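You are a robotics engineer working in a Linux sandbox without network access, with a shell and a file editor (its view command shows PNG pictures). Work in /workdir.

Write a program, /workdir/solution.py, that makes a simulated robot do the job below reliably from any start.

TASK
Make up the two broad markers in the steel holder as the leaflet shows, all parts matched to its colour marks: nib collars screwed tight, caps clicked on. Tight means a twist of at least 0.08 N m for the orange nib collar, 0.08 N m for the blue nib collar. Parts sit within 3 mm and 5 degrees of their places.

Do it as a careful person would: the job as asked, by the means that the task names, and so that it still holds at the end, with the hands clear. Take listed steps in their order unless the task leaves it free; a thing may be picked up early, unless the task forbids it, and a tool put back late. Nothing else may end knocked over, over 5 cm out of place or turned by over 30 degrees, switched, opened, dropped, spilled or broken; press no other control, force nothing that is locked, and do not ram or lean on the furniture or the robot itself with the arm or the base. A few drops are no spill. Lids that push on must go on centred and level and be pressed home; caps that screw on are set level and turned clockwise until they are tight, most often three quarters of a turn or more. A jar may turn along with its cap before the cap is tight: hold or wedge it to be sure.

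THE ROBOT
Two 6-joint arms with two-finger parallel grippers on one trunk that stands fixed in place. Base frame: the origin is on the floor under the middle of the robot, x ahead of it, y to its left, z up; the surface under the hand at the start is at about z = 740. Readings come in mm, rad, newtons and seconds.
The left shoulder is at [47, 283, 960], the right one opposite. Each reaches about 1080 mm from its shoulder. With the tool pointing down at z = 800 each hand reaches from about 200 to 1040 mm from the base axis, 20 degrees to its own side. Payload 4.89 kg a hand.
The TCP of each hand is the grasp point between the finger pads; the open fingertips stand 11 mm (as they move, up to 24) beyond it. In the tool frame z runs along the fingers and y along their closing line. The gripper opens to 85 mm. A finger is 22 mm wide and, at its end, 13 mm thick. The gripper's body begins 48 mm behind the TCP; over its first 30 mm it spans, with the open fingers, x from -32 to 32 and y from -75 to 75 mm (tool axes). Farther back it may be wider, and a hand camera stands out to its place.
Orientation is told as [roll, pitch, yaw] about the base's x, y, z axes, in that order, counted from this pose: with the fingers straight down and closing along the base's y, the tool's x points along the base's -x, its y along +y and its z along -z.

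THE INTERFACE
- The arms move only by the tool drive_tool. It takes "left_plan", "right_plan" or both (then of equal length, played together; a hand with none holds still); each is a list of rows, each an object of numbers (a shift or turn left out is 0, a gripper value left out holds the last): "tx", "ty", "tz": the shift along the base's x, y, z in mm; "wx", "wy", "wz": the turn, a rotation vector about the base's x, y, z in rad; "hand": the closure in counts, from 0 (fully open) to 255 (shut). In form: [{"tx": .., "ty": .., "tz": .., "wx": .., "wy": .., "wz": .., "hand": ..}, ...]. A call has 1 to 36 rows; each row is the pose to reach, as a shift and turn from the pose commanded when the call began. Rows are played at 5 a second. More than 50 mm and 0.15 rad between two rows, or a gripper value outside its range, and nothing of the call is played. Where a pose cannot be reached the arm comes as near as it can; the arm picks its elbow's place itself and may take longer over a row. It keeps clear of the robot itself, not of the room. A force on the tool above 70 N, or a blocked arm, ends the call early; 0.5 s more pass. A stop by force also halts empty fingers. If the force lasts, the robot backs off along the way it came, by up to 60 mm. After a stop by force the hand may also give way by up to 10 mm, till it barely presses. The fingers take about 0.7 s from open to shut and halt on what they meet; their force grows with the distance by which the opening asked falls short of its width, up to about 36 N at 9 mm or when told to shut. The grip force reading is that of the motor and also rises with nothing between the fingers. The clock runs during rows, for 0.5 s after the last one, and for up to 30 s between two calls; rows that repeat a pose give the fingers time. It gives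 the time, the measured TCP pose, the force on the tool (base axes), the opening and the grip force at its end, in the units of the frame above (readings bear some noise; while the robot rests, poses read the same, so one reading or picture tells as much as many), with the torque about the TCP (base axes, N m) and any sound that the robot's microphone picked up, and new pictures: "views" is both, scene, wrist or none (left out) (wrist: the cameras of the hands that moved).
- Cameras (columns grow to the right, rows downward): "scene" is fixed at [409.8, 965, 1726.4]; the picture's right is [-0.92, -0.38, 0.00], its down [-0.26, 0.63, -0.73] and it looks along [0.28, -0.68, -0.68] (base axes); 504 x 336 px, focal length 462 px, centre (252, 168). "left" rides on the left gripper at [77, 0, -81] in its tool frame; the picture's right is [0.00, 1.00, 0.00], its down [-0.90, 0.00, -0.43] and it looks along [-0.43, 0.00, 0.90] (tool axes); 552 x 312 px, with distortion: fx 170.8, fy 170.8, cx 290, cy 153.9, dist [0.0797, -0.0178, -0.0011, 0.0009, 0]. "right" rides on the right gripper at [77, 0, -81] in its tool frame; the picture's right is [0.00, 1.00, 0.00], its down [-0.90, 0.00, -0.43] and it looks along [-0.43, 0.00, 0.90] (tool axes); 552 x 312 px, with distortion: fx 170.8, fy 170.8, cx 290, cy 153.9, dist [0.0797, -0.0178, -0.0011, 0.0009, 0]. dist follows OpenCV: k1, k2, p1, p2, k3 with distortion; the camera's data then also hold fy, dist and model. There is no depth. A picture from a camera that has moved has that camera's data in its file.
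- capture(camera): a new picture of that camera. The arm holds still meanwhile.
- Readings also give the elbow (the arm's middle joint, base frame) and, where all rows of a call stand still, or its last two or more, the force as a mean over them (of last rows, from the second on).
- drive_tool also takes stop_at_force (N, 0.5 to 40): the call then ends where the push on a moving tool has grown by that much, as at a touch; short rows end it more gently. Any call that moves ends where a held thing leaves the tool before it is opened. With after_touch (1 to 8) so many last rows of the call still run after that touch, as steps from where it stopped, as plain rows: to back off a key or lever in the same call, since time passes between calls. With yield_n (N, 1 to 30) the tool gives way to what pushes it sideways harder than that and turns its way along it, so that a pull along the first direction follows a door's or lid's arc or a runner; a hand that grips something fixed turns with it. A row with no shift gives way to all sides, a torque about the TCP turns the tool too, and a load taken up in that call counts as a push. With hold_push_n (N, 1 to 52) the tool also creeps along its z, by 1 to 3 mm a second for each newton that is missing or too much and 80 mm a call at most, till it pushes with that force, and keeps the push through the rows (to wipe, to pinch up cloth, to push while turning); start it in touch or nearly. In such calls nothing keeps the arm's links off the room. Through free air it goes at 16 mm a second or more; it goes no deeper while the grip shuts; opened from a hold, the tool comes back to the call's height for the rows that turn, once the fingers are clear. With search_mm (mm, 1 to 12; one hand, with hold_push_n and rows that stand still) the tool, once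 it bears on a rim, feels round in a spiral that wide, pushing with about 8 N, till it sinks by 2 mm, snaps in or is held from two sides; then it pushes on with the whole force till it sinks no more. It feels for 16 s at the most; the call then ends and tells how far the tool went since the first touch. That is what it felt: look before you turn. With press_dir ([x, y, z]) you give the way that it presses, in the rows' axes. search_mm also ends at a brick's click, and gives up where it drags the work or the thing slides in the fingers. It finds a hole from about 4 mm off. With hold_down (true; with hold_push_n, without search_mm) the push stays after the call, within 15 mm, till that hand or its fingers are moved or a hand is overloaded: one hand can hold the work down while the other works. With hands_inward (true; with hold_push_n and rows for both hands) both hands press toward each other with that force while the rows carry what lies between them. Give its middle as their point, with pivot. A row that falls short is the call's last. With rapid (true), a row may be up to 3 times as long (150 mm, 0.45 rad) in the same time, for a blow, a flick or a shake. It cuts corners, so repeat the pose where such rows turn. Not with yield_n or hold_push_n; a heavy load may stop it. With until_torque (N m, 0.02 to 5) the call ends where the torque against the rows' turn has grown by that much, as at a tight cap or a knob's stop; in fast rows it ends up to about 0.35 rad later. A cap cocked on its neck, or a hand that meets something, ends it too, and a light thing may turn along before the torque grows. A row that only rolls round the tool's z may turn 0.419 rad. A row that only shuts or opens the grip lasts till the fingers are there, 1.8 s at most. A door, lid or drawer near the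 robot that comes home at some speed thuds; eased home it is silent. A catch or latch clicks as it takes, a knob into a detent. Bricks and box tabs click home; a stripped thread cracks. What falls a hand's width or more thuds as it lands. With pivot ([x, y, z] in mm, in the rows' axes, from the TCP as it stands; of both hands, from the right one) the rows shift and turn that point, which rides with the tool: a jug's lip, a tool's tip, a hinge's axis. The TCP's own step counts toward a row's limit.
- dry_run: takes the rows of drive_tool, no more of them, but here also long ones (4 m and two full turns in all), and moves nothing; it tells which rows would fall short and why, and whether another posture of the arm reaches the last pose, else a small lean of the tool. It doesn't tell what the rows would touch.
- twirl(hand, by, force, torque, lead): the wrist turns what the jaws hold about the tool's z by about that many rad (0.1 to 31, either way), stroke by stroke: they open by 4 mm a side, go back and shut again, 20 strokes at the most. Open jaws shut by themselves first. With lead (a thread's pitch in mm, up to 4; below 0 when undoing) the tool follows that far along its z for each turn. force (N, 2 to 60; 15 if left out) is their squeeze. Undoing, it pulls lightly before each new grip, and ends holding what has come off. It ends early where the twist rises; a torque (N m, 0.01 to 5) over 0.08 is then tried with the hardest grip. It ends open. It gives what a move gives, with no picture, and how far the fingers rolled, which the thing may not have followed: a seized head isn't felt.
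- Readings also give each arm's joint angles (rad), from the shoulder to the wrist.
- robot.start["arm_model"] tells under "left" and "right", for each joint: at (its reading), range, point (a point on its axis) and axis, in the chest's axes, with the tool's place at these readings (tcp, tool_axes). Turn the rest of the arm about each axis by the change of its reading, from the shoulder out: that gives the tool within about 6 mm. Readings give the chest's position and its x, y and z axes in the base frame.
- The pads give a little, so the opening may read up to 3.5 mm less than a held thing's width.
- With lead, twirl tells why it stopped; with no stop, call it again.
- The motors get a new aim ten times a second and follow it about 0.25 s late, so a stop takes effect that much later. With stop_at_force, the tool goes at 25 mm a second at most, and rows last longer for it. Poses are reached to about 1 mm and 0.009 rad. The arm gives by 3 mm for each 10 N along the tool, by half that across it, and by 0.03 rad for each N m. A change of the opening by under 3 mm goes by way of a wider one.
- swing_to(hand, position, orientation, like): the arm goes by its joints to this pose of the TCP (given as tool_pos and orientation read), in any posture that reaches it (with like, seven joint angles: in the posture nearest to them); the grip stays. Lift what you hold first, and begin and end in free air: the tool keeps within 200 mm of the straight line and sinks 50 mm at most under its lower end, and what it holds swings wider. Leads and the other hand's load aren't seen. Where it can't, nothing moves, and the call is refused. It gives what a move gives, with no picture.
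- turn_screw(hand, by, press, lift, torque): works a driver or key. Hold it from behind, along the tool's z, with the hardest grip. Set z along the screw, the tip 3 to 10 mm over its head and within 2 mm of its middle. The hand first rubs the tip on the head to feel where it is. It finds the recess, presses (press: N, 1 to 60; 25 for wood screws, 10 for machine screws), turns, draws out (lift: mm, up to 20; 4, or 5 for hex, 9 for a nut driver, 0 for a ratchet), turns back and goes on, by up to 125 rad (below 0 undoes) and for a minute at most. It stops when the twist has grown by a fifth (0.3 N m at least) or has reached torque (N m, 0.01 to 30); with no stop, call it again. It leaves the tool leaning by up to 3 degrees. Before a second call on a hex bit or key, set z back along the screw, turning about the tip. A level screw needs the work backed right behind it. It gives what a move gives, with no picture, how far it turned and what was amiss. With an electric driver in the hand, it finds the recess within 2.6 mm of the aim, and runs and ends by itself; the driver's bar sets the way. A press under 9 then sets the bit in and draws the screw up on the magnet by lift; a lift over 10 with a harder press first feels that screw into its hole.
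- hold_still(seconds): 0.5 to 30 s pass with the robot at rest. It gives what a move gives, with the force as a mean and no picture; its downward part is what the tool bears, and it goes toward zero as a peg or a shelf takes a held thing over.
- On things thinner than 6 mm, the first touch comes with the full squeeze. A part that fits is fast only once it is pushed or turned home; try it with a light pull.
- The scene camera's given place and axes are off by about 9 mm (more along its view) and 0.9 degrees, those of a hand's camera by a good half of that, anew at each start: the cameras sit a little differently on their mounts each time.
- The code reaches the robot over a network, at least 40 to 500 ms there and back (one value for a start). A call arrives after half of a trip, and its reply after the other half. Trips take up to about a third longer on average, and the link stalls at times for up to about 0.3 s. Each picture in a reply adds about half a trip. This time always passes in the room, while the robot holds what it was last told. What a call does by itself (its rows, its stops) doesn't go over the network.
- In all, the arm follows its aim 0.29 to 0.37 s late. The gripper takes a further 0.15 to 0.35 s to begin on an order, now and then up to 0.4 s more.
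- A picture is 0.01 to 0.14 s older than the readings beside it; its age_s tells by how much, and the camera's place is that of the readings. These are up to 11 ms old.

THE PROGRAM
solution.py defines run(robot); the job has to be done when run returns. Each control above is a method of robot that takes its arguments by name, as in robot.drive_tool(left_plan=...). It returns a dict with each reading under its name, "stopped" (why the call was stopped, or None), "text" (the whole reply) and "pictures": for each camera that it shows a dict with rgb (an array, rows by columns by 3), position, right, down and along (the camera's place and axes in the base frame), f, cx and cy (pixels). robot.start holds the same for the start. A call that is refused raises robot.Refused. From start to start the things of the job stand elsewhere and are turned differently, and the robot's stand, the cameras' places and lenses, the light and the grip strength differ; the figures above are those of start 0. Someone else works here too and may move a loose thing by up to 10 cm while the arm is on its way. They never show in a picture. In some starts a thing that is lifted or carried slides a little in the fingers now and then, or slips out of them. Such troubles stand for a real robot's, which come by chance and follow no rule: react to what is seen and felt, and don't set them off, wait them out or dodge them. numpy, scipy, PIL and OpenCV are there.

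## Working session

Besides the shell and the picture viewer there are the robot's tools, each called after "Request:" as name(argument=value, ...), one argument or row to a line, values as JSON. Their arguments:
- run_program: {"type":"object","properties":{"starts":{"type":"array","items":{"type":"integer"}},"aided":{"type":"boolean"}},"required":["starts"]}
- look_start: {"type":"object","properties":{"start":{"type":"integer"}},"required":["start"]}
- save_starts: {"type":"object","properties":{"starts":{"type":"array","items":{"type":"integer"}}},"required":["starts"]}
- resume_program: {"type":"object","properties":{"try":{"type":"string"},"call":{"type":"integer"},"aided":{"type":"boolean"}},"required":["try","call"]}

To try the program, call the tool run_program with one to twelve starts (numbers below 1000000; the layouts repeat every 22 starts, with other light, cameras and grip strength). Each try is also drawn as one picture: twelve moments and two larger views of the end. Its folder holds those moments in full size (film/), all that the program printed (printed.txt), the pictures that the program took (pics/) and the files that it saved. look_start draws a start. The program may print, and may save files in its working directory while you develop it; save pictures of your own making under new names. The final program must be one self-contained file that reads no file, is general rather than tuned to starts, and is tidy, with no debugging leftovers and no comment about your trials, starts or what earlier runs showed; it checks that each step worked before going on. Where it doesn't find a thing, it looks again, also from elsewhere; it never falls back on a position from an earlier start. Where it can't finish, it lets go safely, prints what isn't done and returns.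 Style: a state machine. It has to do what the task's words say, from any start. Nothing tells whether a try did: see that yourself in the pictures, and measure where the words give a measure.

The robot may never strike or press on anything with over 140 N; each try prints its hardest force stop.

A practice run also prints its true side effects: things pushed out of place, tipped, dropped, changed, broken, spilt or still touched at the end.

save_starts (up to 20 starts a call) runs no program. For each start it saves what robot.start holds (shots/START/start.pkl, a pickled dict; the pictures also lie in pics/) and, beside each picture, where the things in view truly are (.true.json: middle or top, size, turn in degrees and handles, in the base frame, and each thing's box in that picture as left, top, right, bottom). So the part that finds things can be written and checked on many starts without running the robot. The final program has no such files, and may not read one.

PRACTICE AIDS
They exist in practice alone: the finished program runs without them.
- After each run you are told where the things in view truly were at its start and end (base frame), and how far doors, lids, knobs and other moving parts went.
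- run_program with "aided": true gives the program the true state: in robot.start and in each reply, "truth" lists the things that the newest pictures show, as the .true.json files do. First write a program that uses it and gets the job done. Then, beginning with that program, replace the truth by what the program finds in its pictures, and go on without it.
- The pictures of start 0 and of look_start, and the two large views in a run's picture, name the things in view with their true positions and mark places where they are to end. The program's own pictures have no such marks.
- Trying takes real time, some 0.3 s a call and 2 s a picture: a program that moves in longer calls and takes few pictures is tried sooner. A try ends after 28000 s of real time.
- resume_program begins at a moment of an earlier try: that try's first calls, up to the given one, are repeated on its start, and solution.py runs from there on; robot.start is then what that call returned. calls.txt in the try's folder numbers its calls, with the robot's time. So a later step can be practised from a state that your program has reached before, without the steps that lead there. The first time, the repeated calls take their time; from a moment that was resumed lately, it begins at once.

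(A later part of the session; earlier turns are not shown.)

```bash
cd /workdir; cat src/i_job.py
```

```text
# ---------------------------------------------------------------- the job

SWEEP = [(720, 230), (880, 200), (880, -200), (720, -230), (700, 0), (760, 460), (760, -460), (1000, 0)]
CALIBRATION_VIEWS = [(1.5, 0.8), (0, 0.7), (0, 1.3), (-1.4, 1.15), (-2.5, 1.15)]  # bearing and elevation
SEARCH_ORDER = ("cartridge", "barrel", "cap", "collar")
POKES = [(0, 0), *circle(1.5, 6), *circle(2.8, 12)[1::2]]
CLICK_FORCES = (16, 22, 28)
SEATED_WITHIN, PLAIN_END = 2.5, 0.12
PAD_MIDDLE = 12 * Z
# what may become of a held part: slides down, swings between the pads, and how much better that must fit
MISHAPS = [([0], [0], 0.0), (range(-3, 31, 3), [0], 0.04), (range(0, 31, 3), (-0.06, 0.06), 0.14),
           (range(0, 31, 3), np.arange(-6, 7) * 0.07, 0.3)]
SLIDE_HANDICAP = 0.003  # for each mm
STEP_BUDGET, TROUBLE_BUDGET, FAILURE_BUDGET = 600, 40, 12


class Job:
    """The state machine. Each state is a method that does one step, checks it and returns the next state."""

    def __init__(self, robot):
        self.robot, self.scene = robot, Scene()
        self.crew = Crew(robot, self.scene)
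        self.planner = Planner(self.scene, self.crew.arms)
        self.part = self.leg = self.arm = None
        self.calibrated = False
        self.troubles = 0

    def run(self):
        state, steps = self.survey, 0
        while state:
            steps += 1
            if steps == STEP_BUDGET:
                state = self.give_up
            try:
                state = state()
            except Exception as trouble:  # whatever went wrong, no hand may be left holding a part
                print(f"{state.__name__}: {trouble}")
                self.troubles += 1
                state = self.after_trouble(state)
        undone = [str(part) for part in self.scene.parts if not part.done]
        print("not done: " + ", ".join(undone) if undone else "both markers are made up")

    def after_trouble(self, state):
        ending = {self.give_up: self.let_go, self.let_go: self.finish, self.finish: None}
        return ending.get(state, self.recover if self.troubles <= TROUBLE_BUDGET else self.give_up)

    # ------------------------------------------------------------ finding things

    def survey(self):
        """Looks over the table until the holder is found."""
        views = []
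        for x, y in SWEEP:
            views.append(self.crew.look_at(np.array([x, y, TABLE_GUESS]), np.pi, 1.25, 360))
            self.scene.holder = spot_holder(views) if len(views) >= 4 else None
            if self.scene.holder:
                return self.calibrate
        print("the holder is nowhere to be seen")
        return self.give_up

    def calibrate(self):
        """Views the holder from all round with each camera, to fix its place and the cameras' mounts."""
        holder = self.scene.holder
        for arm in sorted(self.crew.arms, key=lambda arm: arm.parked):
            for bearing, elevation in CALIBRATION_VIEWS:
                self.crew.look_at(holder.place[:3], np.pi + bearing * arm.sign, elevation, 225, [arm])
        views = self.scene.parts[0].views
        shares = fit_mounts(holder, views)[-2 * len(CALIBRATION_VIEWS):]
        if np.median(shares.reshape(2, -1), 1).min() < 0.45:
            self.scene.holder = None
            raise Trouble("the holder does not fit the pictures")
        self.calibrated = True
        for side in (0, 1, -1):
            if side:
                views = views + [self.crew.look_at(carry(holder.pose, (380, 150 * side, 60)), np.pi, 0.5, 520)]
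            if self.scene.find_leaflet(views):
                break
        return self.locate

    def locate(self):
        """Finds the parts whose places are unknown, from new viewpoints as long as one is missing."""
        for part in sorted(self.scene.missing(), key=lambda part: SEARCH_ORDER.index(part.kind)):
            if len(part.views) >= 2:
                self.scene.find_part(part, part.views)
        if not self.scene.missing():
            return self.choose
        part = self.scene.missing()[0]
        if part.searches == 3 and part in self.due():
            share, pose = self.scene.fit_in_seat(part, part.views)
            if share > 0.55:
                self.scene.set_in_seat(part, pose)
                return self.choose
        spots = [((x, y, TABLE_GUESS), np.pi, 1.3, 290) for x, y in SWEEP]
        if part.last_place is not None:
            spots[:0] = [((*part.last_place[:2], TABLE_GUESS), np.pi + bearing, 1.2, 290) for bearing in (0, 1.6, -1.6)]
        if part.searches >= len(spots):
            print(f"the {part} is nowhere to be seen")
            return self.give_up
        part.searches += 1
        self.crew.look_at(*spots[part.searches - 1])
        return self.locate

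    def examine(self):
        """Looks at a cap's ends until it is plain which of them is the open one."""
        cap, scene = self.part, self.scene
        ends = sorted([end for end in (cap.axis, -cap.axis) if end[2] > -0.5], key=lambda end: end[0])
        for swing, outward in itertools.product((0, 0.5, -0.5), ends):
            bearing, elevation = (np.pi, 1.3) if outward[2] > 0.7 else (np.arctan2(outward[1], outward[0]), 0.7)
            self.crew.look_at(cap.middle, bearing + swing, elevation, 175)
            if scene.missing():
                return self.locate
            scene.refine(cap, cap.views, scene.solids([cap]))
            if abs(scene.open_end(cap)) > PLAIN_END:
                break
        if scene.open_end(cap) < 0:
            cap.pose = cap.pose @ frame(turn(X * np.pi), Z * cap.shape.height)
        cap.ends_known = True
        return self.choose

    # ------------------------------------------------------------ moving a part

    def choose(self):
        """Picks the next part in the leaflet's order and plans how to take it."""
        if self.scene.missing():
            return self.locate
        if not self.due():
            return self.finish
        for part in sorted(self.due(), key=lambda part: (not part.seated, part.failures)):
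            self.part = part
            if part.failures > FAILURE_BUDGET:
                return self.give_up
            if part.seated:
                return self.inspect
            if part.kind == "cap" and not part.ends_known:
                return self.examine
            if self.adopt(self.planner.plan(part)):
                return self.approach
        return self.make_room

    def due(self):
        """The parts that are still to do in the leaflet's present step."""
        waiting = [part for part in self.scene.parts if not part.done]
        return [part for part in waiting if part.kind == waiting[0].kind]

    def adopt(self, leg):
        if leg:
            self.leg, self.arm = leg, leg.arm
        return bool(leg)

    def make_room(self):
        """Moves a loose neighbour out of the way of a part that can't be taken: one that frees it, else a close one."""
        self.part = blocked = min(self.due(), key=lambda part: part.failures)
        blocked.failures += 1
        loose = [part for part in self.scene.parts if not part.seated and part is not blocked]
        distances = {part: np.linalg.norm(part.middle - blocked.middle) for part in loose}
        nearest = sorted(loose, key=distances.get)[:3]
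        freeing = (part for part in nearest if self.planner.plan(blocked, ignoring=[part]))
        for part in itertools.chain(freeing, (part for part in nearest if distances[part] < 115)):
            if self.adopt(self.planner.plan(part, to_seat=False)):
                self.part = part
                return self.approach
        return self.nudge

    def nudge(self):
        """Slides a part that no grip fits into the open: a lying cap held by its ends, else pushed by the fingertips."""
        part, scene = self.part, self.scene
        self.crew.look_at(part.middle, np.pi, 1.45, 190)
        if scene.missing():
            return self.locate
        scene.refine(part, part.views, scene.solids([part]))
        if self.adopt(self.planner.plan(part)):
            return self.approach
        pinch = part.kind == "cap" and abs(part.axis[2]) < 0.3 and self.planner.plan_nudge(part, pinching=True)
        stroke = pinch or self.planner.plan_nudge(part, pinching=False)
        if stroke is None:
            part.lose()
            raise Trouble(f"there is no way to get at the {part}")
        self.arm, pose, shift = stroke
        opening = part.shape.height + OPENING_SPARE if pinch else 1.0
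        self.crew.hover(self.arm, pose, opening)
        self.arm.settle(self.arm.aim)
        if not self.arm.feel(pose, 3):
            if pinch:
                self.arm.set_fingers(part.shape.height - 4)
            self.arm.feel(shifted(pose, shift), 6, speed=0.09)
            if pinch:
                self.arm.set_fingers(opening)
        self.arm.relieve()
        part.pose = shifted(part.pose, shift / 2)
        part.lose()
        return self.locate

    def approach(self):
        """Brings the open hand over the part and aims the grip by two close pictures."""
        arm, part, leg, scene = self.arm, self.part, self.leg, self.scene
        planned, views = part.pose, []
        back = -leg.take[:3, 2] if arm.reaches(shifted(leg.take, 40 * Z - 70 * leg.take[:3, 2])) else Z
        for distance in (70, 0):
            self.crew.hover(arm, shifted(leg.take, distance * back), part.shape.opening)
            views.append(self.crew.look(arm))
            if scene.missing():
                return self.locate
            if scene.refine(part, views, scene.solids([part])) < 0.45:
                part.lose()
                raise Trouble(f"the {part} does not fit the close picture")
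            leg.take = line_up(leg.take, leg.grip, part.pose, part.shape.square)
        if part.kind == "cap" and part.ends_known and scene.open_end(part) < -PLAIN_END:
            part.ends_known = False
            raise Trouble(f"the {part} lies the other way round")
        for other in scene.parts:
            if other is not part and not other.seated and np.linalg.norm(other.middle - part.middle) < 130:
                scene.refine(other, other.views, scene.solids([other]))
        spheres = hand_spheres(part.shape.opening, part.shape.width)
        if apart(planned, part.pose)[0] > 10 or arm.clearance(leg.take[None], spheres, scene.solids([part]))[0] < 1.2:
            raise Trouble(f"the planned grip no longer suits the {part}")
        return self.grasp

    def grasp(self):
        """Lowers the fingers round the part and shuts them."""
        arm, part, take = self.arm, self.part, self.leg.take
        arm.settle(shifted(take, Z * (arm.aim[2, 3] - take[2, 3])), 1.5)
        if arm.feel(take, 5):
            part.lose()
            raise Trouble(f"the hand touched something on the way down to the {part}")
        arm.settle(take)
        if part.kind == "cartridge" and abs(part.axis[2]) < 0.03:  # so thin that the fingertips need all the depth
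            arm.feel(shifted(take, -7 * Z), 3, speed=0.055)
        arm.set_fingers(0)
        if abs(arm.gap - part.shape.width) > 3.5:
            gap = arm.gap
            arm.set_fingers(part.shape.opening)
            part.lose()
            raise Trouble(f"the fingers shut to {gap:.0f} mm instead of on the {part}")
        grip = inverse(arm.pose) @ part.pose
        arm.grip = line_up(np.eye(4), grip, between_pads(grip, part.shape), part.shape.square) @ grip
        arm.held, arm.snapped = part, False
        return self.transfer

    def see_grip(self, view, drops, swings):
        """Fits the held part to a picture, trying slides and swings; returns the share that fits, and the grip."""
        across, grip = view.tool[:3, 1], self.arm.grip
        guesses = [shifted(view.tool @ turned(grip, Y * swing, PAD_MIDDLE), -drop * Z)
                   for drop in drops for swing in swings]
        spread = (0.2, 1, 4, 0, 0.05 * any(swings), 0)
        share, pose = best_fit(self.part, guesses, [view], spread, solids=self.scene.fixtures(),
                               axes=np.c_[np.cross(across, Z), across, Z], grip_point=carry(view.tool, PAD_MIDDLE))
        return share, inverse(view.tool) @ pose

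    def update_grip(self, view):
        """Checks how the part lies in the fingers; returns how far it has slid."""
        old, corners, best = self.arm.grip, self.part.shape.corners, (-1.0, None, None)
        for drops, swings, handicap in MISHAPS:
            if best[0] + handicap < 0.85:
                share, grip = self.see_grip(view, drops, swings)
                unslid = shifted(old, Y * np.clip(grip[1, 3] - old[1, 3], -1.5, 1.5))
                slide = np.linalg.norm(carry(grip, corners) - carry(unslid, corners), axis=1).max()
                merit = share - handicap - SLIDE_HANDICAP * slide
                if merit > best[0]:
                    best = merit, slide, grip if slide > 2.0 else unslid
        _, slide, self.arm.grip = best
        self.part.pose = view.tool @ self.arm.grip
        return slide

    def destination(self):
        """The tool's pose for letting go, and how far above it the part may first touch."""
        part, rest = self.part, self.leg.rest
        if rest is None:
            goal = self.scene.release_pose(part)
            entry = part.shape.entry + self.scene.seat(part)[2, 3] - goal[2, 3]
        else:
            goal, entry = rest, max(self.scene.level(rest[:3, 3]) - rest[2, 3], 0)
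        return line_up(self.leg.leave, self.arm.grip, goal, part.shape.square), entry

    def transfer(self):
        """Carries the part near its destination, where one picture shows both the grip and the seat."""
        arm, part, scene = self.arm, self.part, self.scene
        target, entry = self.destination()
        above = shifted(target, Z * (entry + 25))
        self.crew.hover(arm, self.crew.vantage(arm, above) if self.leg.rest is None else above)
        view = self.crew.look(arm)
        if self.update_grip(view) > 4:
            print(f"the {part} has slid in the fingers")
            usable = part in self.due() and abs(arm.gap - part.shape.width) < 3.5
            if not self.adopt(usable and self.planner.plan(part) or self.planner.plan(part, to_seat=False)):
                raise Trouble(f"the {part} can't be put down as it is held")
        if self.leg.rest is None:
            found = scene.track_holder(view)
            if part.kind != "barrel":
                found |= scene.track_barrel(part.colour, [view])
            if not found and (part.failures > 1 or scene.holder.shown(view) > 0.3):
                return self.seek_holder
        return self.lower

    def seek_holder(self):
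        """Looks for the holder from above and from either side."""
        for bearing in (0, 0.9, -0.9):
            view = self.crew.look_at(self.scene.holder.place[:3], np.pi + bearing, 1.1, 280, [self.arm])
            if self.scene.track_holder(view, reach=40):
                return self.lower
        raise Trouble("the holder is not seen where it was")

    def lower(self):
        """Lowers the part by feel. Where it lands on a rim, it feels round for the opening.

        A barrel that catches on the bevel is first pushed straight, as feeling round may drag the holder.
        A cartridge would swing in the fingers if rubbed on the rim, so it is set down again a little aside.
        A collar that has caught the thread carries the barrel, so it is pressed down before it counts as stuck."""
        arm, part, to_seat = self.arm, self.part, self.leg.rest is None
        target, entry = self.destination()
        floor, play = (self.scene.seat(part), part.shape.play) if to_seat else (self.leg.rest, 5.0)
        slender = part.kind == "cartridge"
        bottom, above = target[2, 3] - (0 if slender and to_seat else 4), shifted(target, Z * (entry + 4))
        self.crew.travel(arm, shifted(target, Z * (entry + 25)))
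        if arm.feel(above, 4):
            if entry == 0:
                arm.relieve()
                part.pose = arm.pose @ arm.grip
                arm.set_fingers(part.shape.opening)
                part.lose()
            elif slender:
                arm.grip = inverse(arm.pose) @ shifted(arm.pose @ arm.grip, Z * (target[2, 3] + entry - arm.pose[2, 3]))
            raise Trouble(f"the {part} touched something too soon")
        asides = POKES if slender else [(0, 0)] * (3 if part.kind == "barrel" else 2)
        for attempt, aside in enumerate(asides if entry else asides[:1]):
            if slender or attempt == 0:
                if attempt:
                    arm.move([shifted(arm.aim, Z * (above[2, 3] - arm.aim[2, 3]))], speed=0.2)
                arm.settle(shifted(above, (*aside, 0)), 0.45, arm.grip[:3, 3])
            elif attempt < len(asides) - 1:
                arm.push(10)
            else:
                arm.push(10, search_mm=4)
            if arm.aim[2, 3] > bottom:
                arm.feel(shifted(arm.aim, Z * (bottom - arm.aim[2, 3])), 4, speed=0.055)
            if attempt and part.kind == "collar":
                arm.push(8)
            arm.relieve()
            part.pose = arm.pose @ arm.grip
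            height = part.pose[2, 3] - floor[2, 3]
            if height < play or arm.snapped:
                return self.click if to_seat and part.kind == "cap" else self.release
        raise Trouble(f"the {part} stopped {height:.0f} mm too high")

    def click(self):
        """Pushes the cap home, harder and harder, until it is heard to snap."""
        for force in CLICK_FORCES:
            if not self.arm.snapped:
                self.arm.push(force)
        return self.release

    def release(self):
        arm, part = self.arm, self.part
        arm.set_fingers(part.shape.opening)
        part.views, part.seated = [], self.leg.rest is None
        if not part.seated:
            part.pose = self.scene.rested(part)
        part.fastened = part.kind in ("barrel", "cartridge") or part.kind == "cap" and arm.snapped
        return self.inspect if part.seated else self.choose

    # ------------------------------------------------------------ making fast

    def inspect(self):
        """Measures how the part stands in its seat and decides whether it needs more work."""
        part, scene = self.part, self.scene
        middle = carry(scene.seat(part), Z * (part.shape.height - 25))
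        outward, views = np.sign(middle[1] - scene.holder.place[1]), []
        for bearings in ((0, 0.9), (0.45, 1.6)):
            views += [self.crew.look_at(middle, np.pi - bearing * outward, 0.75, 185) for bearing in bearings]
            share, pose = scene.fit_in_seat(part, views)
            if share > 0.55:
                break
        if share < 0.42:
            part.lose()
            raise Trouble(f"the {part} is not in its seat")
        scene.set_in_seat(part, pose)
        part.done = part.fastened and scene.over_seat(part) < SEATED_WITHIN
        if part.done:
            return self.choose
        part.failures += 1
        if part.failures > FAILURE_BUDGET:
            return self.give_up
        return self.screw if part.kind == "collar" else self.press

    def over_part(self, height, opening):
        """Brings a hand, pointing straight down, over the seated part; returns the pose at a height over its foot."""
        pose = tool_pose((*self.scene.seat(self.part)[:2, 3], self.part.pose[2, 3] + height))
        able = [arm for arm in self.crew.arms if arm.reaches(shifted(pose, Z * 70))]
        if not able:
            raise Trouble(f"no arm reaches the {self.part} from above")
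        self.arm = min(able, key=lambda arm: arm.parked)
        self.crew.hover(self.arm, pose, opening)
        self.arm.settle(self.arm.aim)
        return pose

    def screw(self):
        """Turns the collar clockwise until the twist shows it to be tight. One that jammed above its seat is undone."""
        part = self.part
        pose = self.over_part(30, part.shape.opening)
        if self.arm.feel(pose, 5):
            raise Trouble(f"the hand touched something on the way down to the {part}")
        self.arm.settle(pose)
        turns = np.clip(self.scene.over_seat(part) / THREAD_PITCH + 0.75, 0.75, 4)
        part.fastened = self.arm.twirl(-1 if part.fastened else turns)
        self.arm.set_fingers(part.shape.opening)
        return self.inspect

    def press(self):
        """Presses the part home with the shut fingertips."""
        part = self.part
        pose = self.over_part(part.shape.height + fingertip(0), 1.0)
        self.arm.snapped = False
        self.arm.feel(shifted(pose, -4 * Z), 4)
        self.arm.push(CLICK_FORCES[-1] if part.kind == "cap" else 8)
        part.fastened = True
        return self.inspect

    # ------------------------------------------------------------ trouble and ending

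    def recover(self):
        """Takes stock after a step that failed."""
        if not self.calibrated:
            return self.survey
        arm, part = self.arm, self.part
        if arm is None:
            return self.locate
        part.failures += 1
        if arm.held and arm.gap < 5:
            part.pose = arm.pose @ arm.grip
            arm.set_fingers(part.shape.opening)
            over_seat = self.leg.rest is None and np.linalg.norm((part.pose - self.scene.seat(part))[:2, 3]) < 10
            if over_seat:
                return self.release
            part.lose()
        arm.relieve()
        if not arm.held:
            return self.choose
        if part.failures > FAILURE_BUDGET:
            return self.give_up
        if part.failures % 2 == 0:
            part.ends_known = False
            self.adopt(self.planner.plan(part, to_seat=False))
        return self.transfer

    def give_up(self):
        """Takes what a hand still holds to a free spot."""
        arm = self.arm
        if arm and arm.held and self.adopt(self.planner.plan(arm.held, to_seat=False)):
            self.crew.travel(arm, shifted(self.leg.leave, Z * 45))
        return self.let_go

    def let_go(self):
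        """Sets it down on whatever is under it."""
        arm = self.arm
        if arm and arm.held:
            opening, arm.held = arm.held.shape.opening, None
            if arm.gap > 5:
                arm.feel(shifted(arm.aim, Z * (TABLE_GUESS - arm.aim[2, 3])), 4)
            arm.set_fingers(opening)
        return self.finish

    def finish(self):
        for arm in sorted(self.crew.arms, key=lambda arm: arm is not self.arm):
            self.crew.park(arm)
        return None


def run(robot):
    Job(robot).run()
```

```bash
cd /workdir; cat src/a_head.py src/f_arm.py
```

```text
"""Make up two broad markers in the steel holder: barrels, cartridges, nib collars, caps.

The hand cameras calibrate themselves on the holder and find the parts by fitting their shapes.
A state machine then takes the parts one by one in the leaflet's order. Lengths are in mm and
angles in rad. Poses are 4x4 matrices; a part's frame has its origin at the foot and z along its axis.
"""
import functools
import itertools
from dataclasses import dataclass, field

import cv2
import numpy as np
from scipy.optimize import least_squares
from scipy.spatial import ConvexHull
from scipy.spatial.transform import Rotation

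SIDES = {"left": 1, "right": -1}
COLOURS = ("orange", "blue")
KINDS = ("barrel", "cartridge", "collar", "cap")
X, Y, Z = np.eye(3)
TOOL_DOWN = np.diag([-1.0, 1.0, -1.0])
TABLE_GUESS = 740.0


class Trouble(Exception):
    """A step did not work; the state machine decides how to go on."""


# ---------------------------------------------------------------- geometry

def unit(v):
    return v / np.linalg.norm(v, axis=-1, keepdims=True)


def turn(vector):
    return cv2.Rodrigues(np.asarray(vector, float))[0]


def turn_vector(rotation):
    return Rotation.from_matrix(rotation).as_rotvec()


def frame(rotation=np.eye(3), origin=(0, 0, 0)):
    pose = np.eye(4)
    pose[:3, :3], pose[:3, 3] = rotation, origin
    return pose


def inverse(pose):
    return frame(pose[:3, :3].T, -pose[:3, :3].T @ pose[:3, 3])


def carry(pose, points):
    return np.asarray(points, float) @ pose[:3, :3].T + pose[:3, 3]


def shifted(pose, shift):
    return frame(pose[:3, :3], pose[:3, 3] + shift)


def turned(pose, vector, pivot):
    rotation = turn(vector)
    return frame(rotation, pivot - rotation @ pivot) @ pose


def angle_between(a, b):
    return np.arctan2(np.linalg.norm(np.cross(a, b)), np.dot(a, b))


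def turn_onto(a, b):
    """The shortest turn that takes direction a to direction b, as a rotation vector."""
    axis = np.cross(a, b)
    return axis / max(np.linalg.norm(axis), 1e-9) * angle_between(a, b)


def circle(radius, corners=24):
    angles = np.arange(corners) * 2 * np.pi / corners
    return radius * np.c_[np.cos(angles), np.sin(angles)]


def rectangle(half_x, half_y, corner=0.0):
    """Corners of a rectangle, counter-clockwise, optionally cut off."""
    quarter = [(half_x, half_y - corner), (half_x - corner, half_y)] if corner else [(half_x, half_y)]
    quarter = np.array(quarter, float)
    half = np.vstack([quarter, quarter[::-1] * (-1, 1)])
    return np.vstack([half, -half])


def prism(outline, low, high, top_outline=None):
    top_outline = outline if top_outline is None else top_outline
    return np.vstack([np.c_[outline, np.full(len(outline), low)], np.c_[top_outline, np.full(len(outline), high)]])


def lattice(*coordinates):
    """All points that can be made from the given values for each coordinate."""
    return np.array(list(itertools.product(*coordinates)), float)


def box_corners(low, high):
    return lattice(*zip(low, high))


# ---------------------------------------------------------------- the arms

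ROW_SHIFT, ROW_TURN, ROWS_PER_CALL = 42.0, 0.12, 34
ROLL_LIMIT, ROLL_RESERVE, REACH_RESERVE = 3.04, 0.05, 4.0
THREAD_PITCH, TIGHT_TORQUE, UNDO_TORQUE = 3.0, 0.18, 0.6


def tool_pose(position, yaw=0.0, lean=(0, 0, 0)):
    return frame(turn(lean) @ turn(Z * yaw) @ TOOL_DOWN, position)


def lean_vectors(*sizes):
    """No lean, and leans of the given sizes in eight directions, as rotation vectors."""
    return [0 * X] + [size * turn(Z * k * np.pi / 4) @ X for size in sizes for k in range(8)]


def lean_and_yaw(tool):
    lean = turn_onto(-Z, tool[:3, 2])
    return lean, turn_vector(turn(-lean) @ tool[:3, :3] @ TOOL_DOWN)[2]


def blend(start, end, share):
    rotation = turn(turn_vector(end[:3, :3] @ start[:3, :3].T) * share) @ start[:3, :3]
    return frame(rotation, start[:3, 3] + share * (end[:3, 3] - start[:3, 3]))


def apart(start, end):
    """The distance and the angle between two poses."""
    return np.linalg.norm(end[:3, 3] - start[:3, 3]), np.linalg.norm(turn_vector(end[:3, :3] @ start[:3, :3].T))


def paced(poses, speed=1.0):
    """One pose for each row along a chain of poses, starting and ending gently."""
    efforts = [max(shift / ROW_SHIFT, angle / ROW_TURN) + 1e-9 for shift, angle in map(apart, poses, poses[1:])]
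    marks = np.r_[0, np.cumsum(efforts)]
    for count in itertools.count(1):
        rates = np.minimum(speed, np.minimum(0.4 * np.arange(1, count + 1), 0.2 * np.arange(count, 0, -1)))
        if rates.sum() >= marks[-1]:
            break
    places = np.interp(np.cumsum(rates) / rates.sum() * marks[-1], marks, np.arange(len(poses)))
    firsts = np.minimum(places.astype(int), len(poses) - 2)
    return [blend(poses[first], poses[first + 1], place - first) for first, place in zip(firsts, places)]


def arched(heights):
    """The lowest profile over the given heights that has no dips."""
    heights = np.maximum(heights, np.maximum(np.r_[heights[1:], heights[-1]], np.r_[heights[0], heights[:-1]]))
    return np.minimum(np.maximum.accumulate(heights), np.maximum.accumulate(heights[::-1])[::-1])


class Arm:
    """One arm: its readings, its geometry and its moves."""

    def __init__(self, robot, side):
        self.robot, self.side, self.sign, self.camera = robot, side, SIDES[side], Camera()
        start, model = robot.start, robot.start["arm_model"][side]
        chest = frame(np.array(start["chest axes"]).T, start["chest position"])
        self.shoulder, _, _, elbow, forearm_end, knuckle, _ = carry(chest, model["point"])
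        tcp = carry(chest, model["tcp"])
        across, along = chest[:3, :3] @ model["axis"][1], chest[:3, :3] @ model["tool_axes"][2]
        self.hand_length = (tcp - knuckle) @ along
        self.wrist_length = np.linalg.norm(tcp - self.hand_length * along - knuckle)
        self.offset = (knuckle - self.shoulder) @ across
        self.upper = np.linalg.norm(np.cross(elbow - self.shoulder, across))
        self.lower = np.linalg.norm(np.cross(forearm_end - elbow, across))
        self.mount, self.bias = None, np.eye(4)
        self.held, self.grip, self.snapped, self.bumped = None, None, False, False
        self.read(start)
        self.aim = self.pose
        self.home = tool_pose((520, 470 * self.sign, 1010))

    def read(self, reply):
        rotation = Rotation.from_euler("xyz", reply[self.side + "_orientation"]).as_matrix() @ TOOL_DOWN
        self.reading = frame(rotation, reply[self.side + "_tool_pos"])
        self.force, self.gap = np.array(reply[self.side + "_force"]), reply[self.side + "_finger_gap"]
        self.snapped |= any(line.startswith("heard") and "snap" in line for line in reply["text"].splitlines())
        return reply

    @property
    def pose(self):
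        return self.reading @ self.bias

    def view(self, reply=None):
        """A picture of the hand camera. Its place tells the tool's pose more finely than the readings do."""
        reply = self.read(reply) if reply else self.send([np.eye(4)], relative=True, views="wrist")
        picture = reply["pictures"][self.side]
        if self.mount is None:
            self.mount = inverse(self.reading) @ camera_pose(picture)
        self.bias = inverse(self.reading) @ camera_pose(picture) @ inverse(self.mount)
        view = View(picture, self.camera, self.pose, self.gap)
        if self.held:
            self.held.pose = view.tool @ self.grip
            view.paint_out(view.free, self.held)
        return view

    @property
    def parked(self):
        return apart(self.aim, self.home)[0] < 30

    def spheres(self, opening=None):
        """Spheres in the tool's frame that cover the hand and what it holds."""
        gaps = (self.gap, self.gap if opening is None else opening)
        hand = hand_spheres(max(gaps), min(gaps))
        if not self.held:
            return hand
        points = carry(self.grip, np.r_[self.held.shape.corners, self.held.shape.points[::3]])
        return np.r_[hand, np.c_[points, np.full(len(points), 5.0)]]

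    def posture(self, tools):
        """For an array of tool poses: the reach to spare, the last joint's angle, and spheres round the links."""
        along = tools[..., :3, 2]
        wrist = tools[..., :3, 3] - self.hand_length * along
        x, y, _ = np.moveaxis(wrist - self.shoulder, -1, 0)
        heading = np.arctan2(y, x) - np.arcsin(np.clip(self.offset / np.hypot(x, y), -1, 1))
        across = np.stack([-np.sin(heading), np.cos(heading), 0 * heading], -1)
        link = np.cross(along, across)
        singular = np.linalg.norm(link, axis=-1) < 0.35
        link = unit(link + 1e-9)
        knuckle = wrist - self.wrist_length * link
        end = knuckle - self.offset * across
        span = np.linalg.norm(end - self.shoulder, axis=-1, keepdims=True)
        outward = (end - self.shoulder) / span
        forward = (self.upper ** 2 - self.lower ** 2 + span ** 2) / (2 * span)
        rise = np.sqrt(np.maximum(self.upper ** 2 - forward ** 2, 0))
        elbow = self.shoulder + forward * outward + rise * np.cross(outward, across)
        centres = [wrist + 70 * along, wrist, wrist - 40 * along, (wrist + knuckle) / 2,
                   knuckle, knuckle - 30 * link, (knuckle + end) / 2]
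        centres += [end + share * (elbow - end) for share in np.arange(6) / 8]
        spare = np.where(singular, -1.0, self.upper + self.lower - REACH_RESERVE - span[..., 0])
        roll = np.arctan2((tools[..., :3, 1] * link).sum(-1), -(tools[..., :3, 0] * link).sum(-1))
        return spare, roll, np.stack(centres, -2)

    def reaches(self, tools):
        spare, roll, _ = self.posture(tools)
        return (spare > 0) & (np.abs(roll) < ROLL_LIMIT - ROLL_RESERVE)

    def row(self, start, pose):
        move = np.r_[pose[:3, 3] - start[:3, 3], turn_vector(pose[:3, :3] @ start[:3, :3].T)]
        return dict(zip(("tx", "ty", "tz", "wx", "wy", "wz"), map(float, move)))

    def send(self, poses, opening=None, relative=False, **options):
        """One call of drive_tool. Relative poses are corrections that leave the aim as it is."""
        rows = [self.row(np.eye(4) if relative else self.aim, pose) for pose in poses]
        if opening is not None:
            rows[0]["hand"] = int(np.clip((85.2 - opening) / 0.3347, 0, 255))
        reply = self.read(self.robot.drive_tool(**{self.side + "_plan": rows}, **options))
        if reply["stopped"] or "hold_push_n" in options or "out of reach" in reply["text"]:
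            self.aim = self.pose
        elif not relative:
            self.aim = poses[-1]
        if self.held and self.gap < 5:
            raise Trouble(f"the {self.held} left the fingers")
        return reply

    def follow(self, poses, opening=None, **options):
        """Plays one pose per row, in as many calls as it takes; returns why it was stopped, if it was."""
        while poses:
            within = [apart(self.aim, pose)[1] < 1.9 for pose in poses[:ROWS_PER_CALL]]
            count = within.index(False) if False in within else len(within)
            reply = self.send(poses[:count] + poses[count - 1:count], opening, **options)
            if reply["stopped"] or "out of reach" in reply["text"]:
                return reply["stopped"] or "out of reach"
            poses = poses[count:]
        return None

    def move(self, *legs, opening=None, speed=1.0):
        """Moves along chains of poses, slowing down between one chain and the next; by feel after a bump."""
        poses, start = [], self.aim
        for leg in legs:
            poses += paced([start, *leg], speed)
            start = poses[-1]
        stopped = self.follow(poses, opening, **({"stop_at_force": 12} if self.bumped else {}))
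        if stopped:
            self.bumped |= "force" in stopped
            raise Trouble(f"the {self.side} arm was stopped: {stopped}")

    def feel(self, target, force, speed=0.12):
        """Moves straight to a pose until something resists; tells whether it touched."""
        return bool(self.follow(paced([self.aim, target], speed), stop_at_force=force))

    def settle(self, target, within=1.0, point=(0, 0, 0)):
        """Goes slowly to a pose near by and corrects by the readings until a point on the tool is in place."""
        if apart(self.aim, target)[0] > 0.5 or apart(self.aim, target)[1] > 0.005:
            self.move([target], speed=0.25)
        for attempt in range(7):
            error, angle = carry(target, point) - carry(self.pose, point), apart(self.pose, target)[1]
            if np.linalg.norm(error * (1, 1, 0.5)) < within + 0.1 * attempt and angle < 0.015:
                break
            rotation = turn_vector(target[:3, :3] @ self.pose[:3, :3].T) * (angle > 0.008)
            shift = error - np.cross(rotation, target[:3, :3] @ point)
            self.send([frame(turn(0.6 * rotation), 0.6 * shift)], relative=True)

    def relieve(self):
        """Gives way upward and sideways until the tool no longer presses on anything."""
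        for _ in range(4):
            force = np.r_[self.force[:2], max(self.force[2], 0)]
            if np.linalg.norm(force) < 2.5:
                break
            self.send([frame(origin=np.clip(force * (0.15, 0.15, 0.3), -3, 8))] * 3, relative=True)
        self.aim = self.pose

    def push(self, force, **options):
        """Presses straight down until a force is borne, then backs off till it barely touches."""
        for _ in range(2):
            reply = self.send([np.eye(4)] * 5, relative=True, hold_push_n=force, press_dir=[0, 0, -1], **options)
            if reply["stopped"] or self.force[2] > force / 2:
                break
        self.relieve()

    def twirl(self, turns):
        """Screws down what is between the fingers, or undoes it; tells whether it became tight."""
        torque, lead = (TIGHT_TORQUE, THREAD_PITCH) if turns > 0 else (UNDO_TORQUE, -THREAD_PITCH)
        reply = self.robot.twirl(hand=self.side, by=float(2 * np.pi * turns), force=20, torque=torque, lead=lead)
        self.read(reply)
        self.aim = self.pose
        return turns > 0 and "rose to the torque" in reply["text"]

    def set_fingers(self, opening):
        self.held = None
        self.send([np.eye(4)], opening, relative=True)

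    def sketches(self, goal):
        """Chains of poses from the present one to the goal, straight or curved, turning either way round."""
        (lean, yaw), (last_lean, last_yaw) = lean_and_yaw(self.aim), lean_and_yaw(goal)
        swing = (last_yaw - yaw + np.pi) % (2 * np.pi) - np.pi
        start, end = self.aim[:3, 3], goal[:3, 3]
        run, nest = end - start, np.array([690.0, 230.0 * self.sign, max(start[2], end[2])])
        # a way is a list of points to pass, each with the share of the turn that is made by then
        ways = [[(start + run / 2, 0.5)], [(nest, 0.0), (nest, 1.0)]]
        ways += [[(start + share * run + bulge * np.cross(run, Z), share)]
                 for bulge in (0.25, -0.25, 0.55, -0.55) for share in (0.3, 0.7)]
        swings = [swing, swing - 2 * np.pi * np.sign(swing)] if abs(swing) > 0.5 else [swing]
        for way, whole_swing in itertools.product(ways, swings):
            keys = np.array([(*point, share) for point, share in [(start, 0.0), *way, (end, 1.0)]])
            angle, steps = abs(whole_swing) + np.linalg.norm(last_lean - lean), []
            for first, last in zip(keys, keys[1:]):
                count = 2 + int(max(np.linalg.norm((last - first)[:3]) / 15, angle * (last - first)[3] / 0.1))
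                steps += list(np.linspace(first, last, count))
            yield np.array([tool_pose(step[:3], yaw + step[3] * whole_swing, lean + step[3] * (last_lean - lean))
                            for step in steps])

    def routes(self, goal, solids, spheres):
        """Chains of poses that lead over the solids from the present place to the goal's, the direct one first.

        A held part is kept as low as the solids allow.
        If all chains are out of reach, the wrist leans back to make up for it."""
        found, margin = False, 40.0 if self.bumped else 16.0
        for corrections in (0, 4):
            for poses in () if found else self.sketches(goal):
                if self.held:
                    poses[:, 2, 3] = min(self.aim[2, 3], goal[2, 3])
                for correction in range(corrections + 1):
                    if correction:
                        axes = unit(np.cross(poses[:, :3, 2], poses[:, :3, 3] - self.shoulder))
                        angles = np.clip((5 - self.posture(poses)[0]) / self.hand_length, 0, 0.15)
                        poses[:, :3, :3] = Rotation.from_rotvec(axes * angles[:, None]).as_matrix() @ poses[:, :3, :3]
                    poses[:, 2, 3] = arched(poses[:, 2, 3] + self.lifts(poses, spheres, solids, margin))
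                spare, roll, _ = self.posture(poses)
                if spare.min() > -2 and np.abs(roll[1:]).max() < ROLL_LIMIT and np.abs(np.diff(roll)).max() < 1:
                    found = True
                    yield list(poses)

    def body(self, tools, spheres):
        """Centres and radii of the spheres of the hand and the links at each of the tool poses."""
        links = self.posture(tools)[2]
        hand = spheres[:, :3] @ np.swapaxes(tools[:, :3, :3], 1, 2) + tools[:, None, :3, 3]
        return np.concatenate([hand, links], 1), np.r_[spheres[:, 3], np.full(links.shape[1], 52.0)]

    def lifts(self, tools, spheres, solids, margin):
        """How far each of the tool poses must be raised to pass over the solids."""
        centres, radii = self.body(tools, spheres)
        lacks = [(solid.cover(centres, radii + margin) - centres[..., 2]).max(1) for solid in solids]
        return np.max(lacks, 0, initial=0)

    def clearance(self, tools, spheres, solids):
        """The least distance between the arm and the solids at each of the tool poses, up to 30 mm."""
        centres, radii = self.body(tools, spheres)
        least, lowest = np.full(len(tools), 30.0), (centres[..., 2] - radii).min(0)
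        for solid in solids:
            low = lowest < solid.top + 30
            if low.any():
                least = np.minimum(least, (solid.distance(centres[:, low]) - radii[low]).min(1))
        return least
```

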